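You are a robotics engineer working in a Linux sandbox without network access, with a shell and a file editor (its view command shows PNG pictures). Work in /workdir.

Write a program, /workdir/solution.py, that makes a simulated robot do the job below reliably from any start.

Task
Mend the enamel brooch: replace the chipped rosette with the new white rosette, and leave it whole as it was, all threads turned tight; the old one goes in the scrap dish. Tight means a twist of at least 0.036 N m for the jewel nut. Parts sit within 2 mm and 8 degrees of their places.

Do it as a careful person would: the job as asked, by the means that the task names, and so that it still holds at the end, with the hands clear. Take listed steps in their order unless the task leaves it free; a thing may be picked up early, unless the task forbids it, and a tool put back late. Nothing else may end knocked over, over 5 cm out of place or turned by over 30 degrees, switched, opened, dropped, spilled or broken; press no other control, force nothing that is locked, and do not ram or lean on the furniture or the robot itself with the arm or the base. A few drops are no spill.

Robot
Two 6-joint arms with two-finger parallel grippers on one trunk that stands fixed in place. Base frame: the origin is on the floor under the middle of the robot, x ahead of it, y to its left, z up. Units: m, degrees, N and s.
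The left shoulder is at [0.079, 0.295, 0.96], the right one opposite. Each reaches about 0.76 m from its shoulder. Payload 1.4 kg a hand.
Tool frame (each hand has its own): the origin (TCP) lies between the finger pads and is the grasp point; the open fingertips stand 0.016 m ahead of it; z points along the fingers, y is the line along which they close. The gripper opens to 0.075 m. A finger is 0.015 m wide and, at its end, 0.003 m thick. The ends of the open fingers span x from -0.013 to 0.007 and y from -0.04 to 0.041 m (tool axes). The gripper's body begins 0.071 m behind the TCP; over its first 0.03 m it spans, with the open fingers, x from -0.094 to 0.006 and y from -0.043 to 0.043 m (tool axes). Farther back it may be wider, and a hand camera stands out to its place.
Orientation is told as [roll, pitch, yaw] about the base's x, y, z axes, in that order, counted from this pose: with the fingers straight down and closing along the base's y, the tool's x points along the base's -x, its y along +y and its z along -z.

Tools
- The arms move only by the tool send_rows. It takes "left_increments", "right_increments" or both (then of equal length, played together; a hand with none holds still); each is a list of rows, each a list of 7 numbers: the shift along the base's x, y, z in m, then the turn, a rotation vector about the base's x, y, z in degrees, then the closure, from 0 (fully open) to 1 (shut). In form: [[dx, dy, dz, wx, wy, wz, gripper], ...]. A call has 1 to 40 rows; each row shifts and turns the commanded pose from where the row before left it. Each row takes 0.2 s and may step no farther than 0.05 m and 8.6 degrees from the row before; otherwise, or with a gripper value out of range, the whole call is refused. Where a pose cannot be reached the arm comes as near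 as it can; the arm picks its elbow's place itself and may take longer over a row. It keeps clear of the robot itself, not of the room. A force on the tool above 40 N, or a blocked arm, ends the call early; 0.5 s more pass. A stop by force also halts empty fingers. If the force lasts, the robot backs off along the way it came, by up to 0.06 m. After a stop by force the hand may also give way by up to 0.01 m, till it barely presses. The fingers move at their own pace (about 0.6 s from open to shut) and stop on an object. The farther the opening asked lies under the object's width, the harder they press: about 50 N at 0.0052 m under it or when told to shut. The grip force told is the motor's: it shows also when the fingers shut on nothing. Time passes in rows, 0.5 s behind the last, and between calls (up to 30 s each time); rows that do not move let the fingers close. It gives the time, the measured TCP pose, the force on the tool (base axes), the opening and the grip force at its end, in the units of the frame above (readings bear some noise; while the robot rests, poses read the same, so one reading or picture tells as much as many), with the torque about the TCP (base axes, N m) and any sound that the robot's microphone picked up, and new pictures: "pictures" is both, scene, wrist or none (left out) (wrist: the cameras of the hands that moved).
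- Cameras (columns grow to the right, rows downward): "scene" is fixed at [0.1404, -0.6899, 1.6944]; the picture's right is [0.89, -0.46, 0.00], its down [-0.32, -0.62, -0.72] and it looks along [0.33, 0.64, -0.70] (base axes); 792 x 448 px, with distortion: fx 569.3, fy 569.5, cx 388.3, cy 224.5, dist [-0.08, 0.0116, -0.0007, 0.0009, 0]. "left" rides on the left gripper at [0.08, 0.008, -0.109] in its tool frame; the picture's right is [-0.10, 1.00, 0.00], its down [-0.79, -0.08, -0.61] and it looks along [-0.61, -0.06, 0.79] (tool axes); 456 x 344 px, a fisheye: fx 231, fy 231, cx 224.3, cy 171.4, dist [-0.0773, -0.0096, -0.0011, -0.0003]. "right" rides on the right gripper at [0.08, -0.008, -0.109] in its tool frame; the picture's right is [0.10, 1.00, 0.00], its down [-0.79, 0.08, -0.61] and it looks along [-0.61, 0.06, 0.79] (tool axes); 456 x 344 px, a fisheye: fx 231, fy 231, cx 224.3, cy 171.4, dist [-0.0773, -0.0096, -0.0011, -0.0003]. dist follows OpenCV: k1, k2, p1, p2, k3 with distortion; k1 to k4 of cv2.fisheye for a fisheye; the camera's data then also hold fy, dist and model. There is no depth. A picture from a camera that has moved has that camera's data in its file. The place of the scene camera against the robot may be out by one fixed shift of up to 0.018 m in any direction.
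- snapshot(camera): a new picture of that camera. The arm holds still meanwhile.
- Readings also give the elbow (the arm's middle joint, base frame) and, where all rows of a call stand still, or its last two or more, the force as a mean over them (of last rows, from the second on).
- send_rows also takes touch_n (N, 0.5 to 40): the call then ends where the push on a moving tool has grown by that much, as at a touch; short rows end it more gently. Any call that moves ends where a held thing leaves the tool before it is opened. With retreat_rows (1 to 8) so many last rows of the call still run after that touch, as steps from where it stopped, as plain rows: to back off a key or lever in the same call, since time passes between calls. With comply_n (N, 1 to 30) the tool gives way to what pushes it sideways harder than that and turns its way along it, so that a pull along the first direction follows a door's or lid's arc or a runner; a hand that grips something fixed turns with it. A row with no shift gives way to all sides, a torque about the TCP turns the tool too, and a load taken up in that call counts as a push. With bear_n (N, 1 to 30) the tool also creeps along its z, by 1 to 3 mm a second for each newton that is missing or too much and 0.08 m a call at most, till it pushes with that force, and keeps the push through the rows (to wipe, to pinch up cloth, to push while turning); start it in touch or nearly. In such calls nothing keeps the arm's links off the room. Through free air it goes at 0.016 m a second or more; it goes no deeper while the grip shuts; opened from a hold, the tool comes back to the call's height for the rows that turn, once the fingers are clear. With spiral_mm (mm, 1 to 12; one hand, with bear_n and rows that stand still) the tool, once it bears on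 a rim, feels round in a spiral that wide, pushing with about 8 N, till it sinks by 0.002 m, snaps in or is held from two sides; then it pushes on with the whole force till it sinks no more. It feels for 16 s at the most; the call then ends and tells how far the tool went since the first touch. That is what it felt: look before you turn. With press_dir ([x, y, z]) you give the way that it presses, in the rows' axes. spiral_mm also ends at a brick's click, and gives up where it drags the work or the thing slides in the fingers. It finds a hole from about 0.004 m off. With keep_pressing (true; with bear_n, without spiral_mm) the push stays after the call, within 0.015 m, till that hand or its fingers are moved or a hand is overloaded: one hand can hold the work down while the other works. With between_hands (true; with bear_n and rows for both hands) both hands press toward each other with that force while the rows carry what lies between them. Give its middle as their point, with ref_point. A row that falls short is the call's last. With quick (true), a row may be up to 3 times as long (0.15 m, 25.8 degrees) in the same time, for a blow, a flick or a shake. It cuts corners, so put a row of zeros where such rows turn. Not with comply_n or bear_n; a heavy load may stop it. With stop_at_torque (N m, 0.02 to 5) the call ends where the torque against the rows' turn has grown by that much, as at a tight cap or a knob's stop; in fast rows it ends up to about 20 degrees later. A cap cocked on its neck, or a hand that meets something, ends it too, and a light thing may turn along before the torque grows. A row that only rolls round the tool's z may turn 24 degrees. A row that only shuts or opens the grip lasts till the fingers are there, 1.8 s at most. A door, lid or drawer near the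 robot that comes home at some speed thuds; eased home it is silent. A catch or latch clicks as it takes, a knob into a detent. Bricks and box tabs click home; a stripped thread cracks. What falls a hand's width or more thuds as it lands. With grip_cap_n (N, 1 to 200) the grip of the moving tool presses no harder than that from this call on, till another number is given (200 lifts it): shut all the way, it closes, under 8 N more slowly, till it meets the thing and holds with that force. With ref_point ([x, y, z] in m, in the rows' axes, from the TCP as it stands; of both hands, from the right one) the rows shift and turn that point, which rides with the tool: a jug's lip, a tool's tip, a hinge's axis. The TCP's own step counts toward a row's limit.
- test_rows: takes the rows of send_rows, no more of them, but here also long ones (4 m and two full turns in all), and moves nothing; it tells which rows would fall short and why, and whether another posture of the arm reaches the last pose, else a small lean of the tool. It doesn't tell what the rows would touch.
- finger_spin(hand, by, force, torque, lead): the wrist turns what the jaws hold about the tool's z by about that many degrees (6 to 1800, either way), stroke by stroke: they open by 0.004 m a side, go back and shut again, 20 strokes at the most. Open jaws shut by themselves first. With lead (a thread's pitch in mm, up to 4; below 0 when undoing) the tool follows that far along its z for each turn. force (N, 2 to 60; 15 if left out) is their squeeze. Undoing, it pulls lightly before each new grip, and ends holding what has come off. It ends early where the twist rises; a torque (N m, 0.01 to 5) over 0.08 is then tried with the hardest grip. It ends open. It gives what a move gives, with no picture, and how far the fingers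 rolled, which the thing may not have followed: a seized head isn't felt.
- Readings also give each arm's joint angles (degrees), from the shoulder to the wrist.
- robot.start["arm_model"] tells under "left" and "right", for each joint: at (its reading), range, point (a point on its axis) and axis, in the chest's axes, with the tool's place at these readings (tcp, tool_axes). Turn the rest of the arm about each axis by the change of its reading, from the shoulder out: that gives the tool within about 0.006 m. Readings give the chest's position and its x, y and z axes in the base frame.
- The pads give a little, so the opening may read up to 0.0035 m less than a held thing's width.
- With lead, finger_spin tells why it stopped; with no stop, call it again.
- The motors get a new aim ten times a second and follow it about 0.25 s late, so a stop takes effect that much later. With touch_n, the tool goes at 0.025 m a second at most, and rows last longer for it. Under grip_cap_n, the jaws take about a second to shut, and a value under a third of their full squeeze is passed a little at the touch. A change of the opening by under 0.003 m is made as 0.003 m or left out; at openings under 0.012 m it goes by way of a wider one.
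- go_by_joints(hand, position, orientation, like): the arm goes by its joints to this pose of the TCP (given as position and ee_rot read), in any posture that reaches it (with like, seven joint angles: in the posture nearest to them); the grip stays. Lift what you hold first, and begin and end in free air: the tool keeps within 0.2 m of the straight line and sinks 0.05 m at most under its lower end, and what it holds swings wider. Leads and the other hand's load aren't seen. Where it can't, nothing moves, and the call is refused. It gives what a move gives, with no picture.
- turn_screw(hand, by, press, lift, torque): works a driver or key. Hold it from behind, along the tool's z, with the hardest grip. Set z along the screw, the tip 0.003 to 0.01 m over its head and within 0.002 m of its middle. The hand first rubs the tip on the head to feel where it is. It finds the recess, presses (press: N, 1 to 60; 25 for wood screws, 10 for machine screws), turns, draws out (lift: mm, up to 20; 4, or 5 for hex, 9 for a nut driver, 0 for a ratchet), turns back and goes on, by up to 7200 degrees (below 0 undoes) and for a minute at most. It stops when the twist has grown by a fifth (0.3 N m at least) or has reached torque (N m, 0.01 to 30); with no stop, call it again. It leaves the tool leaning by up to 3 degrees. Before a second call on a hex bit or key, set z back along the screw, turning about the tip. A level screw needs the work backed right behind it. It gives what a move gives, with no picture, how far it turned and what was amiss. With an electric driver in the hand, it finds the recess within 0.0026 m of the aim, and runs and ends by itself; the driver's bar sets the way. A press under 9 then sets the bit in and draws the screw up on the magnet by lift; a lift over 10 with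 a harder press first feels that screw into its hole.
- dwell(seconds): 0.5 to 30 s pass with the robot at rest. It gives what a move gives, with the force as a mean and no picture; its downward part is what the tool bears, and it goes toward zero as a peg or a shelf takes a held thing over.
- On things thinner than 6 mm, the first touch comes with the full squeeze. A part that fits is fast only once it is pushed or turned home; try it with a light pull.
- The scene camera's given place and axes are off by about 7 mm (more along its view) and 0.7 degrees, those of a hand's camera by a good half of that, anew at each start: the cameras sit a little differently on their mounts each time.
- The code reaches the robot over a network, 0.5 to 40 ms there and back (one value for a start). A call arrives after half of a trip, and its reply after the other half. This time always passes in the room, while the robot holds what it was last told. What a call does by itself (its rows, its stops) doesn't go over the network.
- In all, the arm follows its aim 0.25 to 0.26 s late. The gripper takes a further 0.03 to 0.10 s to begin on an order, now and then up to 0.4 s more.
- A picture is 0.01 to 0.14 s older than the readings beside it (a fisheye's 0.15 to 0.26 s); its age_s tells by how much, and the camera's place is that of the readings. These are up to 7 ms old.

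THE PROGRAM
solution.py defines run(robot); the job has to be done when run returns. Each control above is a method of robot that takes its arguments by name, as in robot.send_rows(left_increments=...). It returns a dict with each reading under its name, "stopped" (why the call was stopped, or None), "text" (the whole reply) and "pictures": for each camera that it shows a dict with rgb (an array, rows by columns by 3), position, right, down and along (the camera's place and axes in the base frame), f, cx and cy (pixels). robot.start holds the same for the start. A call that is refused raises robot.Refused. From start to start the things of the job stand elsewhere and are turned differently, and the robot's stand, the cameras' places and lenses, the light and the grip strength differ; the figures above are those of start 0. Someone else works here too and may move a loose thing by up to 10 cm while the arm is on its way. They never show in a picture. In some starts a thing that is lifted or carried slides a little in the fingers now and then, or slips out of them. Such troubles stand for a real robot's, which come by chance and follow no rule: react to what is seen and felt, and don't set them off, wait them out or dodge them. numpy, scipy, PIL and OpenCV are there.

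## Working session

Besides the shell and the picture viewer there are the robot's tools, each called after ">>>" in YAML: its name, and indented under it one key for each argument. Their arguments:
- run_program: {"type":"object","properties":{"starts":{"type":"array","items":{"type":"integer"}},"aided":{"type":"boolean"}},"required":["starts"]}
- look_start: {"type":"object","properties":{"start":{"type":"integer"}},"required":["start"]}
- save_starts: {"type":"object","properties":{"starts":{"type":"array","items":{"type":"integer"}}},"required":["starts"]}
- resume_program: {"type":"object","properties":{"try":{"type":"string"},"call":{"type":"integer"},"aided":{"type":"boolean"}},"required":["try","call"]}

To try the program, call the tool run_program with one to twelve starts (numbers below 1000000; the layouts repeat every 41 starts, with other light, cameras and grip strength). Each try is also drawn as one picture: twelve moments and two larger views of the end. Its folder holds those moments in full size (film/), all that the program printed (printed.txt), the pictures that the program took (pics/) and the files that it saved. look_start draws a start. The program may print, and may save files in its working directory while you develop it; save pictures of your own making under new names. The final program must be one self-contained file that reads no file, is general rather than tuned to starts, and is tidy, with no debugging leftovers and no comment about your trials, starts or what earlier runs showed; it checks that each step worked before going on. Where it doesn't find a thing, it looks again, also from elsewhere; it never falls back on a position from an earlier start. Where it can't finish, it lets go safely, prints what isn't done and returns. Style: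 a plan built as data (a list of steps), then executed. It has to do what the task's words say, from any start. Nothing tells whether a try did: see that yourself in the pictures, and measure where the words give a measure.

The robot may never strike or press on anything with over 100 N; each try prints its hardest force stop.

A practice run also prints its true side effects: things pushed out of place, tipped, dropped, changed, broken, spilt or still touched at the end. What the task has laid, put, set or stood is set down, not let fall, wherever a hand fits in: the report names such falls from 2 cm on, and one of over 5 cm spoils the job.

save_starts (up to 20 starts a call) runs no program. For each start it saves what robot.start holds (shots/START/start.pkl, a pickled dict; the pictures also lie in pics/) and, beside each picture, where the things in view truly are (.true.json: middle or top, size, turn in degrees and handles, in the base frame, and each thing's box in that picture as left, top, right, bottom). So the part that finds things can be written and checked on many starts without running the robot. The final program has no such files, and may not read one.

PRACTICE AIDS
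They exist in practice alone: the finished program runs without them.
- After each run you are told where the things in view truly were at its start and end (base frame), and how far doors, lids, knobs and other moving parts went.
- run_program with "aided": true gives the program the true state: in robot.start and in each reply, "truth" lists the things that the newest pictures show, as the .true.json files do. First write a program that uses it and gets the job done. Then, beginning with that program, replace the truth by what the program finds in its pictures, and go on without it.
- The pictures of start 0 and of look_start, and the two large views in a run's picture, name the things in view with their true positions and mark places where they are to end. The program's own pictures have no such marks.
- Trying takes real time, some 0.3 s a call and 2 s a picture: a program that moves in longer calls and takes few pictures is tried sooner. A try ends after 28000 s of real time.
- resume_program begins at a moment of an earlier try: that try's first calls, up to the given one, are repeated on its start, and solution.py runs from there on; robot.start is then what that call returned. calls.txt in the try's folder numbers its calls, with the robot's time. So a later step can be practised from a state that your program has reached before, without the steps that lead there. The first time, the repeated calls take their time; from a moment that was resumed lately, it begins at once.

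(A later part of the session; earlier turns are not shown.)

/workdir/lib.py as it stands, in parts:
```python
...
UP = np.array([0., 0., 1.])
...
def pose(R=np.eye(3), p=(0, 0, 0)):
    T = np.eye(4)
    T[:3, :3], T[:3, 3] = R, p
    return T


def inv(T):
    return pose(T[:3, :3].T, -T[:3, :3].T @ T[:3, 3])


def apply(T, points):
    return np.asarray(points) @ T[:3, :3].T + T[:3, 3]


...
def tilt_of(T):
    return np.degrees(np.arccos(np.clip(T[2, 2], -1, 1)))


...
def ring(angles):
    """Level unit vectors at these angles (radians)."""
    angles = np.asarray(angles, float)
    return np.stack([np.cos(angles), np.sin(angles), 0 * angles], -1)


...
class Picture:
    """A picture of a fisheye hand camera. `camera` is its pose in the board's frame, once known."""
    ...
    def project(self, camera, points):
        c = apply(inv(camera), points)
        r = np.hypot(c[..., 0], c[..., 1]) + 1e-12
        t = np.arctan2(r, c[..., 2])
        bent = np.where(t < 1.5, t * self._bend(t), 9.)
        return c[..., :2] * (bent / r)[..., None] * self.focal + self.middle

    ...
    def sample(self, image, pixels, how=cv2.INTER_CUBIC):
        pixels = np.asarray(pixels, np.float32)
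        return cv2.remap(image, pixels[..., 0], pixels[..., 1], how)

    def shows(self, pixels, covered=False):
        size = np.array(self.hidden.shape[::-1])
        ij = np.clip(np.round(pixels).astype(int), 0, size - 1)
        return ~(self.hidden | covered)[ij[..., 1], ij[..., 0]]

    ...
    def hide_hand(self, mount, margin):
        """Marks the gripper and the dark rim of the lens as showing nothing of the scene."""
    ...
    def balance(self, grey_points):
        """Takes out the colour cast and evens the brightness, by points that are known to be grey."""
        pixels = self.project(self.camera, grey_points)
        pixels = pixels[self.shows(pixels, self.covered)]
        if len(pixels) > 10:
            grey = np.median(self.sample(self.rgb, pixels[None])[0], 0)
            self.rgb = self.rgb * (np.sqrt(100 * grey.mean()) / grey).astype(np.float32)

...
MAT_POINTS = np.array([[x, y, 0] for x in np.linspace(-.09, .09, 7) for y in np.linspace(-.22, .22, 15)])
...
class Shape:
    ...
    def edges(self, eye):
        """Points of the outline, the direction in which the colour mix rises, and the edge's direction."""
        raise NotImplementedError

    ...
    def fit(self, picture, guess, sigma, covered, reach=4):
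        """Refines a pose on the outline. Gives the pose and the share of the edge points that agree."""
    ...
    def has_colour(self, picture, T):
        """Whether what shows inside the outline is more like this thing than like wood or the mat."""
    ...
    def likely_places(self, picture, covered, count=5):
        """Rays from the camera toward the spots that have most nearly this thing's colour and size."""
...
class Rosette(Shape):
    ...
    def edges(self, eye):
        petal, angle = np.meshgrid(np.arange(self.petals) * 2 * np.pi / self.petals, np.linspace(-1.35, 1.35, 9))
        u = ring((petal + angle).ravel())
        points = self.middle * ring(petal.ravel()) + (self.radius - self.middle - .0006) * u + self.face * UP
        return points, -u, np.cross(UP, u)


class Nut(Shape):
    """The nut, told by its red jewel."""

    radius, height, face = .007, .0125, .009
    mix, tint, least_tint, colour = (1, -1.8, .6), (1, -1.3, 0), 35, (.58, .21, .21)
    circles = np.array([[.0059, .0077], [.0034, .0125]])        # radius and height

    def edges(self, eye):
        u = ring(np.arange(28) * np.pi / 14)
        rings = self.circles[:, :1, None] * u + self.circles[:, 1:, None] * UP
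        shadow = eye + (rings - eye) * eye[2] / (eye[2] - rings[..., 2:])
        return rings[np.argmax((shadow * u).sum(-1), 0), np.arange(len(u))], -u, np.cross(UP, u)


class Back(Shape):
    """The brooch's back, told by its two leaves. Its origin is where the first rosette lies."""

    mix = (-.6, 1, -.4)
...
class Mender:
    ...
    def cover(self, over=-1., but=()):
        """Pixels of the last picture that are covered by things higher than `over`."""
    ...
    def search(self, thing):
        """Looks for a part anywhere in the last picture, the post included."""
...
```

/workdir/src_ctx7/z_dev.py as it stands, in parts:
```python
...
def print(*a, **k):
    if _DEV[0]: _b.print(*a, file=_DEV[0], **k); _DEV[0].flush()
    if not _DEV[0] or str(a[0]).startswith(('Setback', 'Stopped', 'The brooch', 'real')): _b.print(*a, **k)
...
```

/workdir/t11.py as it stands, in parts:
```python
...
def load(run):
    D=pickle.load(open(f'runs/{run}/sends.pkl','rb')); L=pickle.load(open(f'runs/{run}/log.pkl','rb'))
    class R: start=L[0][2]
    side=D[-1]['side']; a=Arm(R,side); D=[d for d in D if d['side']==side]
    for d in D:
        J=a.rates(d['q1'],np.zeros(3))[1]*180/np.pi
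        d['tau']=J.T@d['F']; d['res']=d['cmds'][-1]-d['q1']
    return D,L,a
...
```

```bash
cd /workdir && sed -n 700,890p src/f_job.py; cat src/z_dev.py; cat ex/e4.py ex/e3.py t23.py build.sh
```

```text
        arm.calibrate()
        self.find_board()
        self.back.pose = shift(z=SEAT)
        for name in ("chipped rosette", "pink rosette", "yellow rosette", "jewel nut"):
            self.things[name].pose, self.things[name].on_post = shift(z=self.things[name].seat), True
        for opening, height in ((.03, .09), (.05, SAFE)):
            arm.set_opening(opening)
            self.travel(self.over_brooch(height))
            arm.calibrate()
        self.measure_stack()
        for thing in self.stack():
            thing.angle = yaw_of(thing.pose) - yaw_of(self.back.pose)
        new, old = self.things["new rosette"], self.things["chipped rosette"]
        self.find(new)
        new.angle = yaw_of(new.alike(old.pose)) - yaw_of(self.back.pose)
        self.find_dish()

    def feel_mat(self):
        """Touches the mat with the fingertips, to learn how low they truly reach."""
        arm, probe = self.arm, self.things["yellow rosette"]

        def tool_for(spot):
            return grip_pose(spot[:3, 3], arm.heading(spot[:3, 3]) / 2)

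        target = tool_for(self.free_spot(probe, tool_for))
        arm.set_opening(2 * probe.shape.radius)
        self.travel(shift(z=.014) @ target)
        self.align(lambda: shift(z=.007) @ target, .003, .002)
        arm.creep(shift(z=-.004) @ target, .003, .001, free=False, stride=.002, tries=1)
        arm.jostled()
        self.look()
        log("touch", arm.tip[2] * 1e3, 180 - tilt_of(arm.tool), np.array(arm.reading[arm.side + "_ft_force"]))
        self.sink = np.clip(arm.tip[2], .001, .0035)
        self.rise()

    def lift_off(self, thing):
        if thing is self.nut:
            self.unscrew()
        else:
            if thing.on_post:
                self.measure_stack(5)
            self.take(thing)

    def lay_aside(self, name):
        thing = self.things[name]
        if not thing.on_post:
            self.find(thing)
        if thing.on_post:
            self.lift_off(thing)
            self.set_down(self.free_spot(thing, self.carrying))
            self.find(thing)
        if thing.on_post:
            raise Setback(f"the {name} is still on the post")

    def scrap(self, name):
        thing = self.things[name]
        if not thing.on_post:
            self.find(thing)
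        if not self.in_dish(thing):
            self.find_dish()
            self.lift_off(thing)
            for _ in range(3):
                was = self.dish.place
                self.travel(shift(z=SAFE) @ self.carrying(self.dish_spot()))
                self.look()
                self.find_dish()
                if np.linalg.norm(self.dish.place - was) < .012:
                    break
            self.set_down(self.dish_spot())
        self.find(thing)
        self.find_dish()
        if not self.in_dish(thing):
            raise Setback(f"the {name} is not in the dish")

    def in_dish(self, thing):
        return (np.abs(apply(inv(self.dish.pose), thing.place)[:2]) < DISH.half - .02).all()

    def thread_on(self, name):
        """Lays a rosette on the post, a little short of its place, as the nut will drag it along."""
        thing = self.things[name]
        self.find(thing)
        if not thing.on_post:
            yaw = yaw_of(thing.pose) + self.awry(thing) + 4 + thing.level
            self.take(thing, shift(z=thing.seat) @ turn("z", yaw))
            self.meet_post(yaw)
            self.slide_to(thing.seat)
            self.leave_on_post()
            self.rise()
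            self.look()
        thing.on_post = self.follow_up(thing) and self.is_centred(thing.pose)
        log("laid", thing.on_post, (thing.place - self.back.place) * 1e3, self.awry(thing))
        if not thing.on_post:
            raise Setback(f"the {name} does not sit on the post")

    def screw_on(self, name):
        self.find(self.nut)
        if not self.nut.on_post:
            self.start_nut()
            self.measure_stack(10)

    def tighten(self, name):
        """Turns the nut tight. Where that drags rosettes round, eases it off again and turns them back."""
        self.screw_on(name)
        rosettes = self.stack()[:-1]
        for _ in range(5):
            self.run_down()
            self.measure_stack()
            log("awry", np.array([self.awry(thing) for thing in rosettes]))
            if all(abs(self.awry(thing)) < AWRY for thing in rosettes):
                return
            self.loosen()
            self.measure_stack()
            log("awry loose", np.array([self.awry(thing) for thing in rosettes]))
            for thing in rosettes:
                if abs(self.awry(thing) + 1.5) > 1.7:
                    self.turn_rosette(thing, 1.5)
                    self.measure_stack()
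                    log("awry turned", np.array([self.awry(thing) for thing in rosettes]))
        self.run_down()

    def inspect(self):
        self.measure_stack()
        self.withdraw()
        for thing in self.stack():
            if not self.is_centred(thing.pose) or thing is not self.nut and abs(self.awry(thing)) > 2 * AWRY:
                raise Setback(f"the {thing.name} is not in its place")

    # -- running the steps

    def carry_out(self, action, *arguments):
        """Does one step, starting it afresh after each setback."""
        for attempt in range(ATTEMPTS):
            try:
                if attempt and self.arm:
                    self.recover()
                return action(self, *arguments)
            except Setback as setback:
                reason = str(setback)
                print(f"Setback: {reason}")
        raise Trouble(reason)

    def give_up(self):
        """Sets down what is held, by feel if it cannot be done by sight, and lifts the hand clear."""
        with suppress(Trouble, self.robot.Refused):
            self.recover()
        if self.held:
            with suppress(Trouble, self.robot.Refused):
                self.arm.go(shift(z=-self.arm.tip[2]) @ self.arm.tool, .004, free=False, touch_n=8)
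        with suppress(Trouble, self.robot.Refused):
            self.release()
            self.rise()


ATTEMPTS = 6
PLAN = [
    ("find the board", Mender.choose_arm),
    ("measure the brooch and find the new rosette and the dish", Mender.survey),
    ("feel the mat", Mender.feel_mat),
    ("unscrew the jewel nut and lay it aside", Mender.lay_aside, "jewel nut"),
    ("lay the yellow rosette aside", Mender.lay_aside, "yellow rosette"),
    ("lay the pink rosette aside", Mender.lay_aside, "pink rosette"),
    ("put the chipped rosette in the scrap dish", Mender.scrap, "chipped rosette"),
    ("put the new rosette on the post", Mender.thread_on, "new rosette"),
    ("put the pink rosette on the post", Mender.thread_on, "pink rosette"),
    ("put the yellow rosette on the post", Mender.thread_on, "yellow rosette"),
    ("start the jewel nut on its thread", Mender.screw_on, "jewel nut"),
    ("turn the jewel nut tight", Mender.tighten, "jewel nut"),
    ("check the brooch and take the hand clear", Mender.inspect),
]


def run(robot):
    mender = Mender(robot)
    for index, (_, *step) in enumerate(PLAN):
        try:
            mender.carry_out(*step)
        except (Trouble, robot.Refused) as trouble:
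            if mender.arm:
                mender.give_up()
            print(f"Stopped, as {trouble}. Not done: " + "; ".join(title for title, *_ in PLAN[index:]) + ".")
            return
    print("The brooch is mended.")


# ---- development only
import pickle as _pickle, time as _time, traceback as _tb, os as _os, copy as _copy
import builtins as _b
_DEV = [None]
def print(*a, **k):
    if _DEV[0]: _b.print(*a, file=_DEV[0], **k); _DEV[0].flush()
    if not _DEV[0] or str(a[0]).startswith(('Setback', 'Stopped', 'The brooch', 'real')): _b.print(*a, **k)
class Logged:
    def __init__(s, robot):
        s._r = robot; s.Refused = robot.Refused; s.old = []
        if globals().get('RESUME'):
            s.old = _pickle.load(open('/workdir/runs/%s/log.pkl' % RESUME[0], 'rb'))[:RESUME[1] + 1]
        s.start = s.old[0][2] if s.old else robot.start
        s.log = [('start', None, s.start)]; s.last = s.start
    def __getattr__(s, name):
        def f(**k):
            if len(s.log) < len(s.old):
                n, kk, o = s.old[len(s.log)]
                assert n == name, ('replay differs', len(s.log), n, name)
                if kk != k: print('REPLAY ARGS DIFFER', len(s.log))
                s.log.append((n, kk, o)); s.last = o
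                if len(s.log) == len(s.old): print('---- live from here')
                if isinstance(o, str): raise s.Refused(o)
                return o
            try: o = getattr(s._r, name)(**k)
            except s.Refused as e:
                s.log.append((name, k, str(e))); print('REFUSED', e); raise
            if o.get('stopped'): print(len(s.log), 'STOPPED', o['stopped'])
            for l in o['text'].split('\n'):
                if l and not l.startswith(('left', 'right', 'chest', 'time', 'picture')) and name != 'snapshot': print('   TEXT', len(s.log), l[:200])
            s.log.append((name, k, o)); s.last = o
            return o
        return f
NOTES = []; STATES = {}
class Until(Exception): pass
def until(n):
    if len(ROBOT.log) - 1 >= n: raise Until
def mark(*a, **k): NOTES.append((len(ROBOT.log) - 1, a, k))
def tr(*names):
    o = [o for _, _, o in ROBOT.log if isinstance(o, dict) and o.get('truth')]
    if not o: return ''
    b = np.array([t for t in ROBOT.start['truth'] if t['name'] == 'brooch board'][0]['centre']) - [0, 0, .007]
    return ' | '.join('%s %s y%d t%s' % (t['name'].split()[-1 if t['name'].startswith(('brooch', 'scrap')) else 0], np.round((t['centre'] - b) * 1e3).astype(int), t.get('yaw'), t.get('tilt'))
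                      for n in names for t in o[-1]['truth'] if t['name'].startswith(n) and 'centre' in t)
def log(*a):
    if 'ROBOT' in globals(): print(len(ROBOT.log) - 1, *[np.round(x, 2) if isinstance(x, (float, tuple)) else x for x in a], '\n      ' + tr(*WATCH) if a[0] in ('=====', 'pushed', 'slide', 'pull', 'over post', 'laid', 'RECOVER', 'tight?', 'awry', 'awry loose', 'awry turned') and tr(*WATCH) else '')
WATCH = ('jewel', 'yellow', 'pink', 'chipped', 'new', 'brooch back', 'brooch board', 'scrap')
def log_look(m, ok):
    a, p = m.arm, m.picture
    mark('look', camera=p.camera, mount=a.mount, tag='', things={k: None if t.pose is None else t.pose.copy() for k, t in m.things.items()}, held=m.held and m.held.name)
    log('look', ok, '%.2f' % p.share, 'tip', a.tip * 1e3, 'tilt %.1f yaw %.1f open %.1f' % (180 - tilt_of(a.tool), hand_yaw(a.tool), a.opening * 1e3), 'jump', p.jump[:3] * 1e3 if ok else '')
def log_fit(m, t, T, share):
    if T is not None: log('     fit', t.name, T[:3, 3] * 1e3, 'yaw %.1f tilt %.1f share %.3f' % (yaw_of(T), tilt_of(T), share), *(('in hand', (apply(inv(m.arm.tool), T[:3, 3]) - TIP) * 1e3) if t is m.held else ()))
def log_align(m, T, point): log('     miss', m.arm.miss(T, point) * [1e3, 1e3, 1e3, 1, 1, 1])
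def log_turn(m, angle, gone):
    a = m.arm; r = a.reading; s = a.side
    log('TURN %.1f gone %.1f screwed %.0f' % (angle, gone, m.screwed), 'tip', a.tip * 1e3, 'F', np.array(r[s + '_ft_force']), 'T', np.array(r[s + '_wrist_torque']), 'open %.1f grip %.1f' % (a.opening * 1e3, r[s + '_grip_force']), 'cmd-q', a.command - a.bias - a.q, r['stopped'])
def _dump(m):
    plain = lambda o, skip: {k: _copy.deepcopy(v) for k, v in o.__dict__.items() if k not in skip}
    return dict(m=plain(m, ('robot', 'arm', 'things', 'back', 'nut', 'dish', 'held', 'picture')), held=m.held and m.held.name,
                arm=plain(m.arm, ('robot', 'finger_pictures')), things={k: plain(t, ('shape',)) for k, t in m.things.items()},
                picture=m.picture and plain(m.picture, ()))
def _load(m, s):
    m.__dict__.update(s['m']); m.held = s['held'] and m.things[s['held']]
    m.arm = Arm(m.robot, s['arm']['side']); m.arm.__dict__.update(s['arm'])
    for k, t in s['things'].items(): m.things[k].__dict__.update(t)
    if s['picture']: m.picture = Picture.__new__(Picture); m.picture.__dict__.update(s['picture'])
_carry, _recover, _count = Mender.carry_out, Mender.recover, [0]
def _carry_out(m, action, *a):
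    i = _count[0]; _count[0] += 1
    if globals().get('JUMP'):
        S = _pickle.load(open('/workdir/runs/%s/states.pkl' % JUMP[0], 'rb'))[JUMP[1]]
        if i < S['index']: return
        if i == S['index']:
            ROBOT.log = _pickle.load(open('/workdir/runs/%s/log.pkl' % JUMP[0], 'rb'))[:JUMP[1] + 1]; ROBOT.start = ROBOT.log[0][2]; _load(m, S)
            if globals().get('EXPERIMENT'): EXPERIMENT(m); raise Until
    if m.arm: STATES[len(ROBOT.log) - 1] = dict(_dump(m), index=i)
    log('=====', action.__name__, *a)
    if globals().get('LAST') is not None and i > LAST: raise Until
    return _carry(m, action, *a)
def _rec(m):
    log('RECOVER'); _recover(m)
Mender.carry_out, Mender.recover = _carry_out, _rec
_run = run
def run(robot):
    global ROBOT
    _DEV[0] = open('dev.txt', 'w'); ROBOT = Logged(robot); t = _time.time()
    np.set_printoptions(precision=2, suppress=True, linewidth=200)
    try: _run(ROBOT)
    except Until: pass
    finally:
        _pickle.dump(ROBOT.log, open('log.pkl', 'wb')); _pickle.dump(NOTES, open('notes.pkl', 'wb')); _pickle.dump(STATES, open('states.pkl', 'wb'))
        print('real', round(_time.time() - t), 'cpu', round(_time.process_time()), 'calls', len(ROBOT.log))

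def drop_all(m):
    a = m.arm
    rng = np.random.default_rng(int(a.robot.start['pictures']['left']['rgb'].sum()))
    new = m.things['new rosette']
    if rng.random() < .3:
        for opening in (.036, .046, .051):
            target = grip_pose(new.place, yaw_of(new.pose) + wrap(a.heading(new.place) / 2 - yaw_of(new.pose) - 90, 45) + 90 - 90 * 0 - 90 + 90, 0)
            target = grip_pose(new.place, yaw_of(new.pose) - 90 + 45 * np.round((a.heading(new.place) / 2 - yaw_of(new.pose) + 90) / 45), 0)
            a.set_opening(opening)
            m.travel(shift(z=.02) @ target)
            m.align(lambda: shift(z=.01) @ target, .0006, .002)
            a.creep(shift(z=.001) @ target, .001, .001, free=False, stride=.002, tries=1)
            a.jostled(); m.look()
            log('EXP rim', opening * 1e3, a.opening * 1e3, 'height', (a.tip - new.place - m.sink * UP) * 1e3)
            a.creep(shift(z=.015) @ target, .002, .002)
    for name in ('jewel nut', 'yellow rosette', 'pink rosette', 'chipped rosette', 'new rosette'):
        t = m.things[name]
        try:
            if name == 'new rosette': m.find(t)
            m.lift_off(t)
            kind = rng.integers(4)
            r = (rng.uniform(.0015, .005), rng.uniform(.005, .02), rng.uniform(.02, .045), rng.uniform(.05, .07))[kind if name != 'jewel nut' else max(kind, rng.integers(4))]
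            xy = r * ring(rng.uniform(0, 6.28))[:2]
            m.travel(m.carrying(shift(*xy, .068) @ turn('z', yaw_of(a.tool @ m.in_hand))))
            m.release(); t.pose = None
            m.robot.dwell(seconds=1.5)
            for k, target in enumerate(list(m.lookouts(xy))[:4]):
                m.travel(target)
                with suppress(Setback): m.look()
                mark('drop', name=name, k=k)
            log('EXP drop', name, xy * 1e3, tr(name.split()[0]))
            if name != 'new rosette' and np.abs(np.array([x for x in ROBOT.last['truth'] if x['name'].startswith(name.split()[0])][0]['centre'])[:2] - [x for x in ROBOT.start['truth'] if x['name'] == 'brooch board'][0]['centre'][:2]).max() < .016: break
        except (Trouble, IndexError) as e:
            log('EXP fail', name, repr(e)); break
PLAN[3:] = [('x', drop_all)]

JUMP = ('033_start128', 45)
def EXPERIMENT(m):
    a = m.arm
    def touch(x, y, yaw, lean, z0=0., opening=.03):
        target = grip_pose([x, y, z0], yaw, lean)
        a.set_opening(opening)
        m.travel(shift(z=.016) @ target)
        m.align(lambda: shift(z=.008) @ target, .001, .002)
        a.creep(shift(z=-.002) @ target, .002, .001, free=False, stride=.002, tries=1)
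        a.jostled(); m.look()
        log('EXP touch', x, y, 'lean', lean, 'tip', a.tip * 1e3, 'tilt', 180 - tilt_of(a.tool), 'F', np.array(a.reading[a.side + '_ft_force']))
        a.creep(shift(z=.01) @ target, .002, .002)
    for lean in (0, 6, 10, 14, 18, 26, -10):
        touch(0.03, -.06, -20, lean)
    # re-synchronising
    s = a.side
    m.rise()
    for k in range(2):
        r = a.reading; q0 = a.q.copy()
        a.send([a.command + np.array([0, .8, -.5, .5, .5, .6])])
        r = a.reading; q0 = a.q.copy()
        o = m.robot.go_by_joints(hand=s, position=list(r[s + '_position']), orientation=list(r[s + '_ee_rot']), like=list(r[s + '_joint angles']))
        a.note(o); a.command = q0.copy(); a.unsent = np.zeros(6)
        log('EXP sync', a.q - q0, 'dt', o['time'] - r['time'], o['text'][:200])
        for sg in (1, -1):
            a.go(shift(sg * .02, sg * .02, sg * .01) @ turn('z', sg * 10) @ a.tool, free=False)
            log('EXP lag', a.command - a.bias - a.q)
import pickle,sys,glob,numpy as np,cv2
from lib import *
D=[]
for d in sorted(glob.glob('runs/035_start*')):
    L=pickle.load(open(d+'/log.pkl','rb')); N=pickle.load(open(d+'/notes.pkl','rb'))
    looks={n:k for n,a,k in N if a[0]=='look'}
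    b=np.array([t for t in L[0][2]['truth'] if t['name']=='brooch board'][0]['centre'])-[0,0,.007]
    cur=None
    for n,a,k in N:
        if a[0]=='drop':
            if k['k']==0: cur=dict(run=d,name=k['name'],views=[],truth=None,all={}); D.append(cur)
            o=L[n][2]; side=[s for s in o['pictures'] if s!='scene'][0]
            cur['views'].append(dict(data=o['pictures'][side],opening=[x[2] for x in L[:n] if side+'_gripper_width' in x[2]][-1][side+'_gripper_width'],**looks[n]))
            for t in o['truth']:
                if 'centre' in t: cur['all'][t['name']]=(np.array(t['centre'])-b,t.get('yaw'),t.get('tilt'))
                if t['name'].startswith(k['name'].split()[0]): cur['truth']=(np.array(t['centre'])-b,t['yaw'],t['tilt'])
    del L
pickle.dump(D,open('my/drops.pkl','wb'))
ims=[]
for c in D:
    if c['truth'] is None or c['truth'][2]<20: continue
    for v in c['views'][:2]:
        P=Picture(v['data'],.05); u=P.project(v['camera'],c['truth'][0]).round().astype(int)
        im=cv2.copyMakeBorder(v['data']['rgb'],50,50,50,50,0)[u[1]+15:u[1]+85,u[0]+15:u[0]+85,::-1]
        im=cv2.resize(im,(175,175),interpolation=cv2.INTER_CUBIC); cv2.putText(im,'%s %s t%d'%(c['run'][-3:],c['name'][:3],c['truth'][2]),(3,14),0,.5,(0,0,255),1); ims.append(im)
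while len(ims)%8: ims.append(0*ims[0])
cv2.imwrite('my/v.png',np.vstack([np.hstack(ims[r:r+8]) for r in range(0,len(ims),8)]))
#!/bin/bash
cd /workdir; cat src/[a-y]_*.py "$@" src/z_dev.py > solution.py; cat src/[a-y]_*.py > lib.py; python3 -m py_compile solution.py
```

```bash
cd /workdir && cp -r src src_ctx8 && ls runs/033_start127 && cat runs/033_start127/printed.txt | tail -5; python3 - <<'E'
import pickle,numpy as np
D=pickle.load(open('my/drops.pkl','rb'))
for i,c in enumerate(D):
    if c['truth'] is not None: print(i,c['run'][-3:],c['name'][:6],np.round(c['truth'][0]*1e3).astype(int),c['truth'][1:],len(c['views']))
E
```

```text
calls.txt
dev.txt
film
film.png
log.pkl
notes.pkl
pics
printed.txt
solution.py
states.pkl
Setback: the new rosette is not where it was
Setback: the new rosette is not where it was
Setback: the new rosette is not where it was
Stopped, as the new rosette is not where it was. Not done: put the new rosette on the post; put the pink rosette on the post; put the yellow rosette on the post; start the jewel nut on its thread; turn the jewel nut tight; check the brooch and take the hand clear.
real 881 cpu 23 calls 452
0 125 jewel  [ 26 -47   6] (31.0, 0) 4
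1 125 yellow [25 51  3] (39.0, 180) 4
2 125 pink r [ 34 -22  19] (-95.0, 54) 4
3 125 chippe [-66  27   3] (-88.0, 0) 4
4 125 new ro [-16 -67   3] (-81.0, 0) 4
5 127 jewel  [-69  10   6] (-16.0, 0) 4
6 127 yellow [-9 58  3] (124.0, 180) 4
7 127 pink r [-1 65  8] (83.0, 172) 4
8 127 chippe [ 56 -15   3] (-89.0, 0) 4
9 127 new ro [-23 -65   3] (-57.0, 0) 4
10 128 jewel  [ 53 -37   6] (-12.0, 0) 4
11 128 yellow [ 61 -16   3] (-127.0, 180) 4
12 128 pink r [-43  13  18] (-70.0, 55) 4
13 128 chippe [-11 -31  24] (-85.0, 50) 4
14 128 new ro [52  3 11] (-83.0, 18) 4
15 130 jewel  [ -48 -106    6] (-35.0, 90) 4
16 130 yellow [22 50  3] (41.0, 180) 4
17 130 pink r [ -2 -57   3] (-87.0, 0) 4
18 130 chippe [78  0  3] (-136.0, 180) 4
19 130 new ro [-11 -54   8] (-63.0, 6) 4
20 131 jewel  [ 53 -60   6] (71.0, 90) 4
21 131 yellow [ 1  0 41] (-80.0, 0) 4
22 132 jewel  [125  11  -3] (-16.0, 90) 4
23 132 yellow [-24 -49   3] (-86.0, 0) 4
24 132 pink r [-65   3   3] (-76.0, 180) 4
25 132 chippe [10 46 15] (-127.0, 27) 4
26 132 new ro [ -7 -60   6] (11.0, 8) 4
27 134 jewel  [ 29 -46   6] (-15.0, 0) 4
28 137 jewel  [-16 -46   6] (-50.0, 90) 4
29 137 yellow [-2 59  3] (93.0, 180) 4
30 137 pink r [27 -1 34] (-87.0, 2) 4
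31 137 chippe [-53 -11  17] (-90.0, 32) 4
```

```bash
cd /workdir && python3 - <<'E'
import re
s=open('src/e_parts.py').read()
s=s.replace('''        return points, -u, np.cross(UP, u)


class Nut''','''        return points, -u, np.cross(UP, u)

    def likely_poses(self, picture, ray, covered, count=8, tries=12000):
        """Of many poses at any tilt near a ray from the camera, those whose outline stands out best."""
        random, eye = np.random.default_rng(0).uniform, picture.camera[:3, 3]
        tilts = np.radians(60) * random(0, 1, (tries, 1)) ** .7 * ring(random(0, 2 * np.pi, tries))
        R = (Rotation.from_rotvec(tilts) * Rotation.from_rotvec(random(0, 2 * np.pi, (tries, 1)) * UP)).as_matrix()
        z = self.radius * np.sin(np.linalg.norm(tilts, axis=1)) + .04 * random(0, 1, tries) ** 3
        places = eye + ray * ((z + self.face - eye[2]) / ray[2])[:, None] - self.face * R[:, :, 2]
        places[:, :2] += random(-.25, .25, (tries, 2)) * self.radius
        image = cv2.GaussianBlur(picture.rgb @ np.array(self.mix, np.float32), (0, 0), 1)
        points, inward, _ = (a[::2] for a in self.edges(eye))
        inner, outer = (picture.project(picture.camera, (points + s * inward) @ R.transpose(0, 2, 1) + places[:, None])
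                        for s in (.0018, -.0018))
        rise = np.tanh((picture.sample(image, inner) - picture.sample(image, outer)) / 30)
        score = np.where(picture.shows(outer, covered), rise, .3).sum(1)
        return [pose(R[k], places[k]) for k in np.argsort(-score)[:count]]


class Nut''')
open('src/e_parts.py','w').write(s)
E
./build.sh; cat > t24.py <<'E'
import pickle,sys,time,numpy as np,cv2
import lib
from lib import *
lib.log=lambda *a:None; lib.log_fit=lambda *a:None
D=pickle.load(open('my/drops.pkl','rb'))
np.set_printoptions(precision=1,suppress=True,linewidth=200)
class A: pass
def setup(c,v):
    m=Mender(None); m.arm=A(); m.arm.mount=v['mount']; m.arm.tool=v['camera']@inv(v['mount'])
    P=m.picture=Picture(v['data'],v['opening']); P.hide_hand(v['mount'],4); P.camera=v['camera']
    for k,T in v['things'].items(): m.things[k].pose=T
    P.covered=m.cover(); P.balance(MAT_POINTS)
    return m,P
if __name__=='__main__':
  for i,c in enumerate(D):
    if c['truth'] is None or 'nut' in c['name']: continue
    print(i,c['name'],np.round(c['truth'][0]*1e3),c['truth'][1:])
    for v in c['views']:
        m,P=setup(c,v); t=m.things[c['name']]; sh=t.shape
        covered=m.cover(.03,but=[t,m.dish]); t0=time.time(); best=(None,0)
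        for ray in sh.likely_places(P,m.cover(but=[t,m.dish]),3):
            for g in sh.likely_poses(P,ray,covered):
                f=sh.fit(P,g,np.array([.004,.004,.006,10,10,12]),covered)
                if sh.has_colour(P,f[0]): best=max(best,f,key=lambda f:f[1])
        dt=time.time()-t0
        t.level=9; lev=m.search(t)
        T=best[0]
        print('    ', 'level',lev and ((t.place+[0,0,.0028]-c['truth'][0])*1e3).round(1), '| free', None if T is None else ((apply(T,[0,0,.0028])-c['truth'][0])*1e3,round(tilt_of(T)),round(best[1],2)),'%.1fs'%dt)
E
python3 t24.py | sed 's/array//g; s/np.float64//g'
```

```text
1 yellow rosette [25. 51.  3.] (39.0, 180)
     level [ 0.4  0.  -0.2] | free (([-1.9, -0.1,  3.8]), 2, (1.0)) 0.3s
     level [ 0.5 -0.1 -0.2] | free (([-1.6, -0.3,  3. ]), 1, (1.0)) 0.3s
     level [ 0.4  0.2 -0.2] | free (([-12.7,  -7.9,  18.2]), 2, (1.0)) 0.3s
     level [ 0.4 -0.4 -0.2] | free (([-1.1,  0.3,  2.2]), 0, (1.0)) 0.3s
2 pink rosette [ 34. -22.  19.] (-95.0, 54)
     level False | free None 0.0s
     level False | free None 0.1s
     level False | free None 0.0s
     level False | free None 0.1s
3 chipped rosette [-66.  27.   3.] (-88.0, 0)
     level [ 0.1 -0.4 -0.2] | free (([-1.6,  0.1,  3.8]), 1, (0.94)) 0.4s
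     level [ 0.1 -0.4 -0.2] | free (([-0.5, -0.2,  1.6]), 3, (0.96)) 0.3s
     level [ 0.2 -0.1 -0.2] | free (([-0.4, -0.9,  1.9]), 0, (0.96)) 0.3s
     level False | free (([ 151.4, -218.8,    7.1]), 36, (0.69)) 0.3s
4 new rosette [-16. -67.   3.] (-81.0, 0)
     level [ 0.1 -0.3 -0.2] | free (([-0.2, -0.1,  0.6]), 1, (1.0)) 0.3s
     level [ 0.3 -0.4 -0.2] | free (([-0.4,  0.1,  1.1]), 2, (1.0)) 0.3s
     level [ 0.3 -0.2 -0.2] | free (([-0.5, -0.1,  1.1]), 1, (1.0)) 0.3s
     level [ 0.2 -0.4 -0.2] | free (([-0.5,  0.8,  1.4]), 1, (1.0)) 0.4s
6 yellow rosette [-9. 58.  3.] (124.0, 180)
     level [ 0.5  0.6 -0.2] | free (([-0.3,  0.5,  2. ]), 9, (1.0)) 0.3s
     level [ 0.6  0.7 -0.2] | free (([-3.6, -0.5, 11. ]), 47, (1.0)) 0.4s
     level [ 0.7  1.1 -0.2] | free (([-4. , -4.1, 10.4]), 0, (1.0)) 0.3s
     level [ 0.7  0.4 -0.2] | free (([ 0.9,  0.2, -0.6]), 3, (0.96)) 0.4s
7 pink rosette [-1. 65.  8.] (83.0, 172)
     level False | free None 0.0s
     level False | free None 0.0s
     level False | free None 0.0s
     level False | free None 0.1s
8 chipped rosette [ 56. -15.   3.] (-89.0, 0)
     level False | free (([ 82.4, 151.6,   2. ]), 4, (0.46)) 0.4s
     level [ 0.  -0.9 -0.2] | free (([-1.8, -0.4,  2.5]), 0, (0.78)) 0.3s
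     level [ 0.3 -0.5 -0.2] | free (([-3.6, -1.5,  5.3]), 1, (0.76)) 0.3s
     level False | free (([ 63.8, 121.9,  25.9]), 15, (0.47)) 0.3s
9 new rosette [-23. -65.   3.] (-57.0, 0)
     level [-0.   0.1 -0.2] | free (([-0.3,  0.5,  0.7]), 1, (1.0)) 0.3s
     level [-0.1 -0.2 -0.2] | free (([-0.2, -0.1,  0. ]), 1, (1.0)) 0.3s
     level [ 0.1  0.3 -0.2] | free (([-0.3,  0.3,  0.7]), 1, (1.0)) 0.3s
     level [ 0.1 -0.1 -0.2] | free (([-0. ,  0.1,  0.1]), 1, (0.97)) 0.3s
11 yellow rosette [ 61. -16.   3.] (-127.0, 180)
     level [ 0.7  0.3 -0.2] | free (([-2.3,  1.2,  4. ]), 1, (0.98)) 0.3s
     level [ 0.6  0.2 -0.2] | free (([-8.4,  2.4, 14.1]), 70, (1.0)) 0.3s
     level [ 0.8  0.5 -0.2] | free (([-0.1,  0.3,  1.1]), 2, (1.0)) 0.3s
     level False | free None 0.3s
12 pink rosette [-43.  13.  18.] (-70.0, 55)
     level False | free (([-1.2, -0.3,  1.1]), 55, (1.0)) 0.1s
     level False | free (([-1.6, -0.1,  3.5]), 55, (1.0)) 0.1s
     level [  5.8   4.7 -15.2] | free (([-0.1,  0.2, -1.5]), 54, (1.0)) 0.1s
     level False | free (([ 0.2, -1.3, -2.2]), 54, (1.0)) 0.2s
13 chipped rosette [-11. -31.  24.] (-85.0, 50)
     level False | free (([-0.1,  0.1, -0. ]), 48, (0.79)) 0.3s
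     level False | free (([-1.2,  1. ,  2.3]), 52, (0.58)) 0.3s
     level False | free (([-0.4,  0. ,  1.1]), 49, (0.86)) 0.3s
     level False | free (([ -38.6, -180.4,  -10.8]), 14, (0.35)) 0.4s
14 new rosette [52.  3. 11.] (-83.0, 18)
     level False | free (([-61.7, -34.8,  10. ]), 49, (0.79)) 0.3s
     level False | free (([ 2. , -0.4, -2.3]), 17, (0.77)) 0.3s
     level False | free (([-63.5, -34. ,  14.1]), 48, (0.83)) 0.3s
     level False | free (([ 0.8, -1.5,  4.4]), 19, (0.87)) 0.3s
16 yellow rosette [22. 50.  3.] (41.0, 180)
     level [ 0.8  0.6 -0.2] | free (([-0.9, -0.3,  3.2]), 4, (0.98)) 0.3s
     level [ 0.7  0.6 -0.2] | free (([-5.6, -2.8, 12.3]), 1, (1.0)) 0.3s
     level False | free None 0.3s
     level [ 0.8  0.8 -0.2] | free (([-0.9,  0.8,  2.2]), 2, (1.0)) 0.3s
17 pink rosette [ -2. -57.   3.] (-87.0, 0)
     level [ 0.5  0.6 -0.2] | free (([ 1.8,  0.7, -3.1]), 2, (1.0)) 0.2s
     level [ 0.4  0.3 -0.2] | free (([ 1. ,  0.2, -1.7]), 2, (1.0)) 0.2s
     level [ 0.4  0.3 -0.2] | free (([ 1.1,  0.6, -1.5]), 1, (1.0)) 0.2s
     level [ 0.5  0.4 -0.2] | free (([-0.7,  1.4,  1.9]), 1, (1.0)) 0.1s
18 chipped rosette [78.  0.  3.] (-136.0, 180)
     level False | free (([  -9.5, -189.4,   25.4]), 61, (0.4)) 0.3s
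     level False | free (([-24.5,  43.8,  38.6]), 25, (0.21)) 0.3s
     level False | free None 0.4s
     level False | free (([ -78.2, -135.2,    5.1]), 4, (0.32)) 0.3s
19 new rosette [-11. -54.   8.] (-63.0, 6)
     level [ 2.6  0.2 -5.2] | free (([ 0.7,  0.5, -0.8]), 5, (0.99)) 0.4s
     level [ 2.2 -0.  -5.2] | free (([-0.4,  0.7,  1.6]), 6, (1.0)) 0.4s
     level [ 2.7  1.9 -5.2] | free (([-1. , -0.2,  2.8]), 5, (1.0)) 0.4s
     level [ 3.4 -1.4 -5.2] | free (([ 1. ,  0.4, -1.4]), 6, (0.83)) 0.4s
21 yellow rosette [ 1.  0. 41.] (-80.0, 0)
     level False | free None 0.3s
     level False | free None 0.3s
     level False | free None 0.3s
     level False | free None 0.3s
23 yellow rosette [-24. -49.   3.] (-86.0, 0)
     level [-0.   0.  -0.2] | free (([ 0.4, -0.2, -1.3]), 2, (1.0)) 0.3s
     level [ 0.2 -0.1 -0.2] | free (([ 0.5, -0.5, -1.1]), 3, (0.98)) 0.3s
     level [ 0.1 -0.1 -0.2] | free (([-0.9, -0.1,  1.8]), 2, (1.0)) 0.3s
     level False | free None 0.3s
24 pink rosette [-65.   3.   3.] (-76.0, 180)
     level False | free None 0.2s
     level False | free None 0.2s
     level False | free None 0.2s
     level False | free None 0.3s
25 chipped rosette [10. 46. 15.] (-127.0, 27)
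     level False | free (([ -26. , -154.6,   34. ]), 21, (0.25)) 0.4s
     level False | free (([  64.2, -182.1,   -6.8]), 1, (0.54)) 0.4s
     level False | free (([  34.6, -269.8,   23.8]), 48, (0.3)) 0.4s
     level False | free (([  71.5, -234.1,   14.3]), 35, (0.29)) 0.4s
26 new rosette [ -7. -60.   6.] (11.0, 8)
     level [ 2.3 -1.8 -3.2] | free (([ 0.3, -0.1,  1.4]), 8, (1.0)) 0.3s
     level [ 2.3 -2.2 -3.2] | free (([-0.3,  0. ,  2. ]), 7, (1.0)) 0.4s
     level [ 2.5 -1.  -3.2] | free (([ 0.5, -0.8,  0.5]), 8, (1.0)) 0.4s
     level [ 1.9 -3.1 -3.2] | free (([-0.5,  1.3,  2.7]), 7, (1.0)) 0.4s
29 yellow rosette [-2. 59.  3.] (93.0, 180)
     level [ 0.1  0.5 -0.2] | free (([-1.1,  0.5,  2.5]), 2, (1.0)) 0.3s
     level [-0.1  0.6 -0.2] | free (([-1.2,  0.4,  3.2]), 45, (1.0)) 0.3s
     level [ 0.2  1.1 -0.2] | free (([-2.7, -1.9,  6. ]), 0, (1.0)) 0.3s
     level [ 0.1  0.1 -0.2] | free (([-0.7,  0.5,  1.5]), 4, (1.0)) 0.3s
30 pink rosette [27. -1. 34.] (-87.0, 2)
     level False | free (([ 4.1, -0.6, -6.6]), 1, (1.0)) 0.1s
     level [ 19.2  -3.3 -31.2] | free (([ 12.3,  -2.3, -21.1]), 1, (1.0)) 0.1s
     level [ 21.7   9.6 -31.2] | free (([-0.5,  0.2,  1. ]), 3, (1.0)) 0.1s
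     level False | free (([  55. , -203.2,   29.7]), 53, (0.31)) 0.1s
31 chipped rosette [-53. -11.  17.] (-90.0, 32)
     level False | free (([159.9, 134. ,  16.6]), 15, (0.5)) 0.4s
     level False | free (([148. , 127.5,  25.7]), 50, (0.78)) 0.4s
     level False | free (([ 0.6, -2.6, 12. ]), 58, (0.53)) 0.4s
     level False | free (([ 5. , -9.2, -1.1]), 20, (0.54)) 0.4s
```

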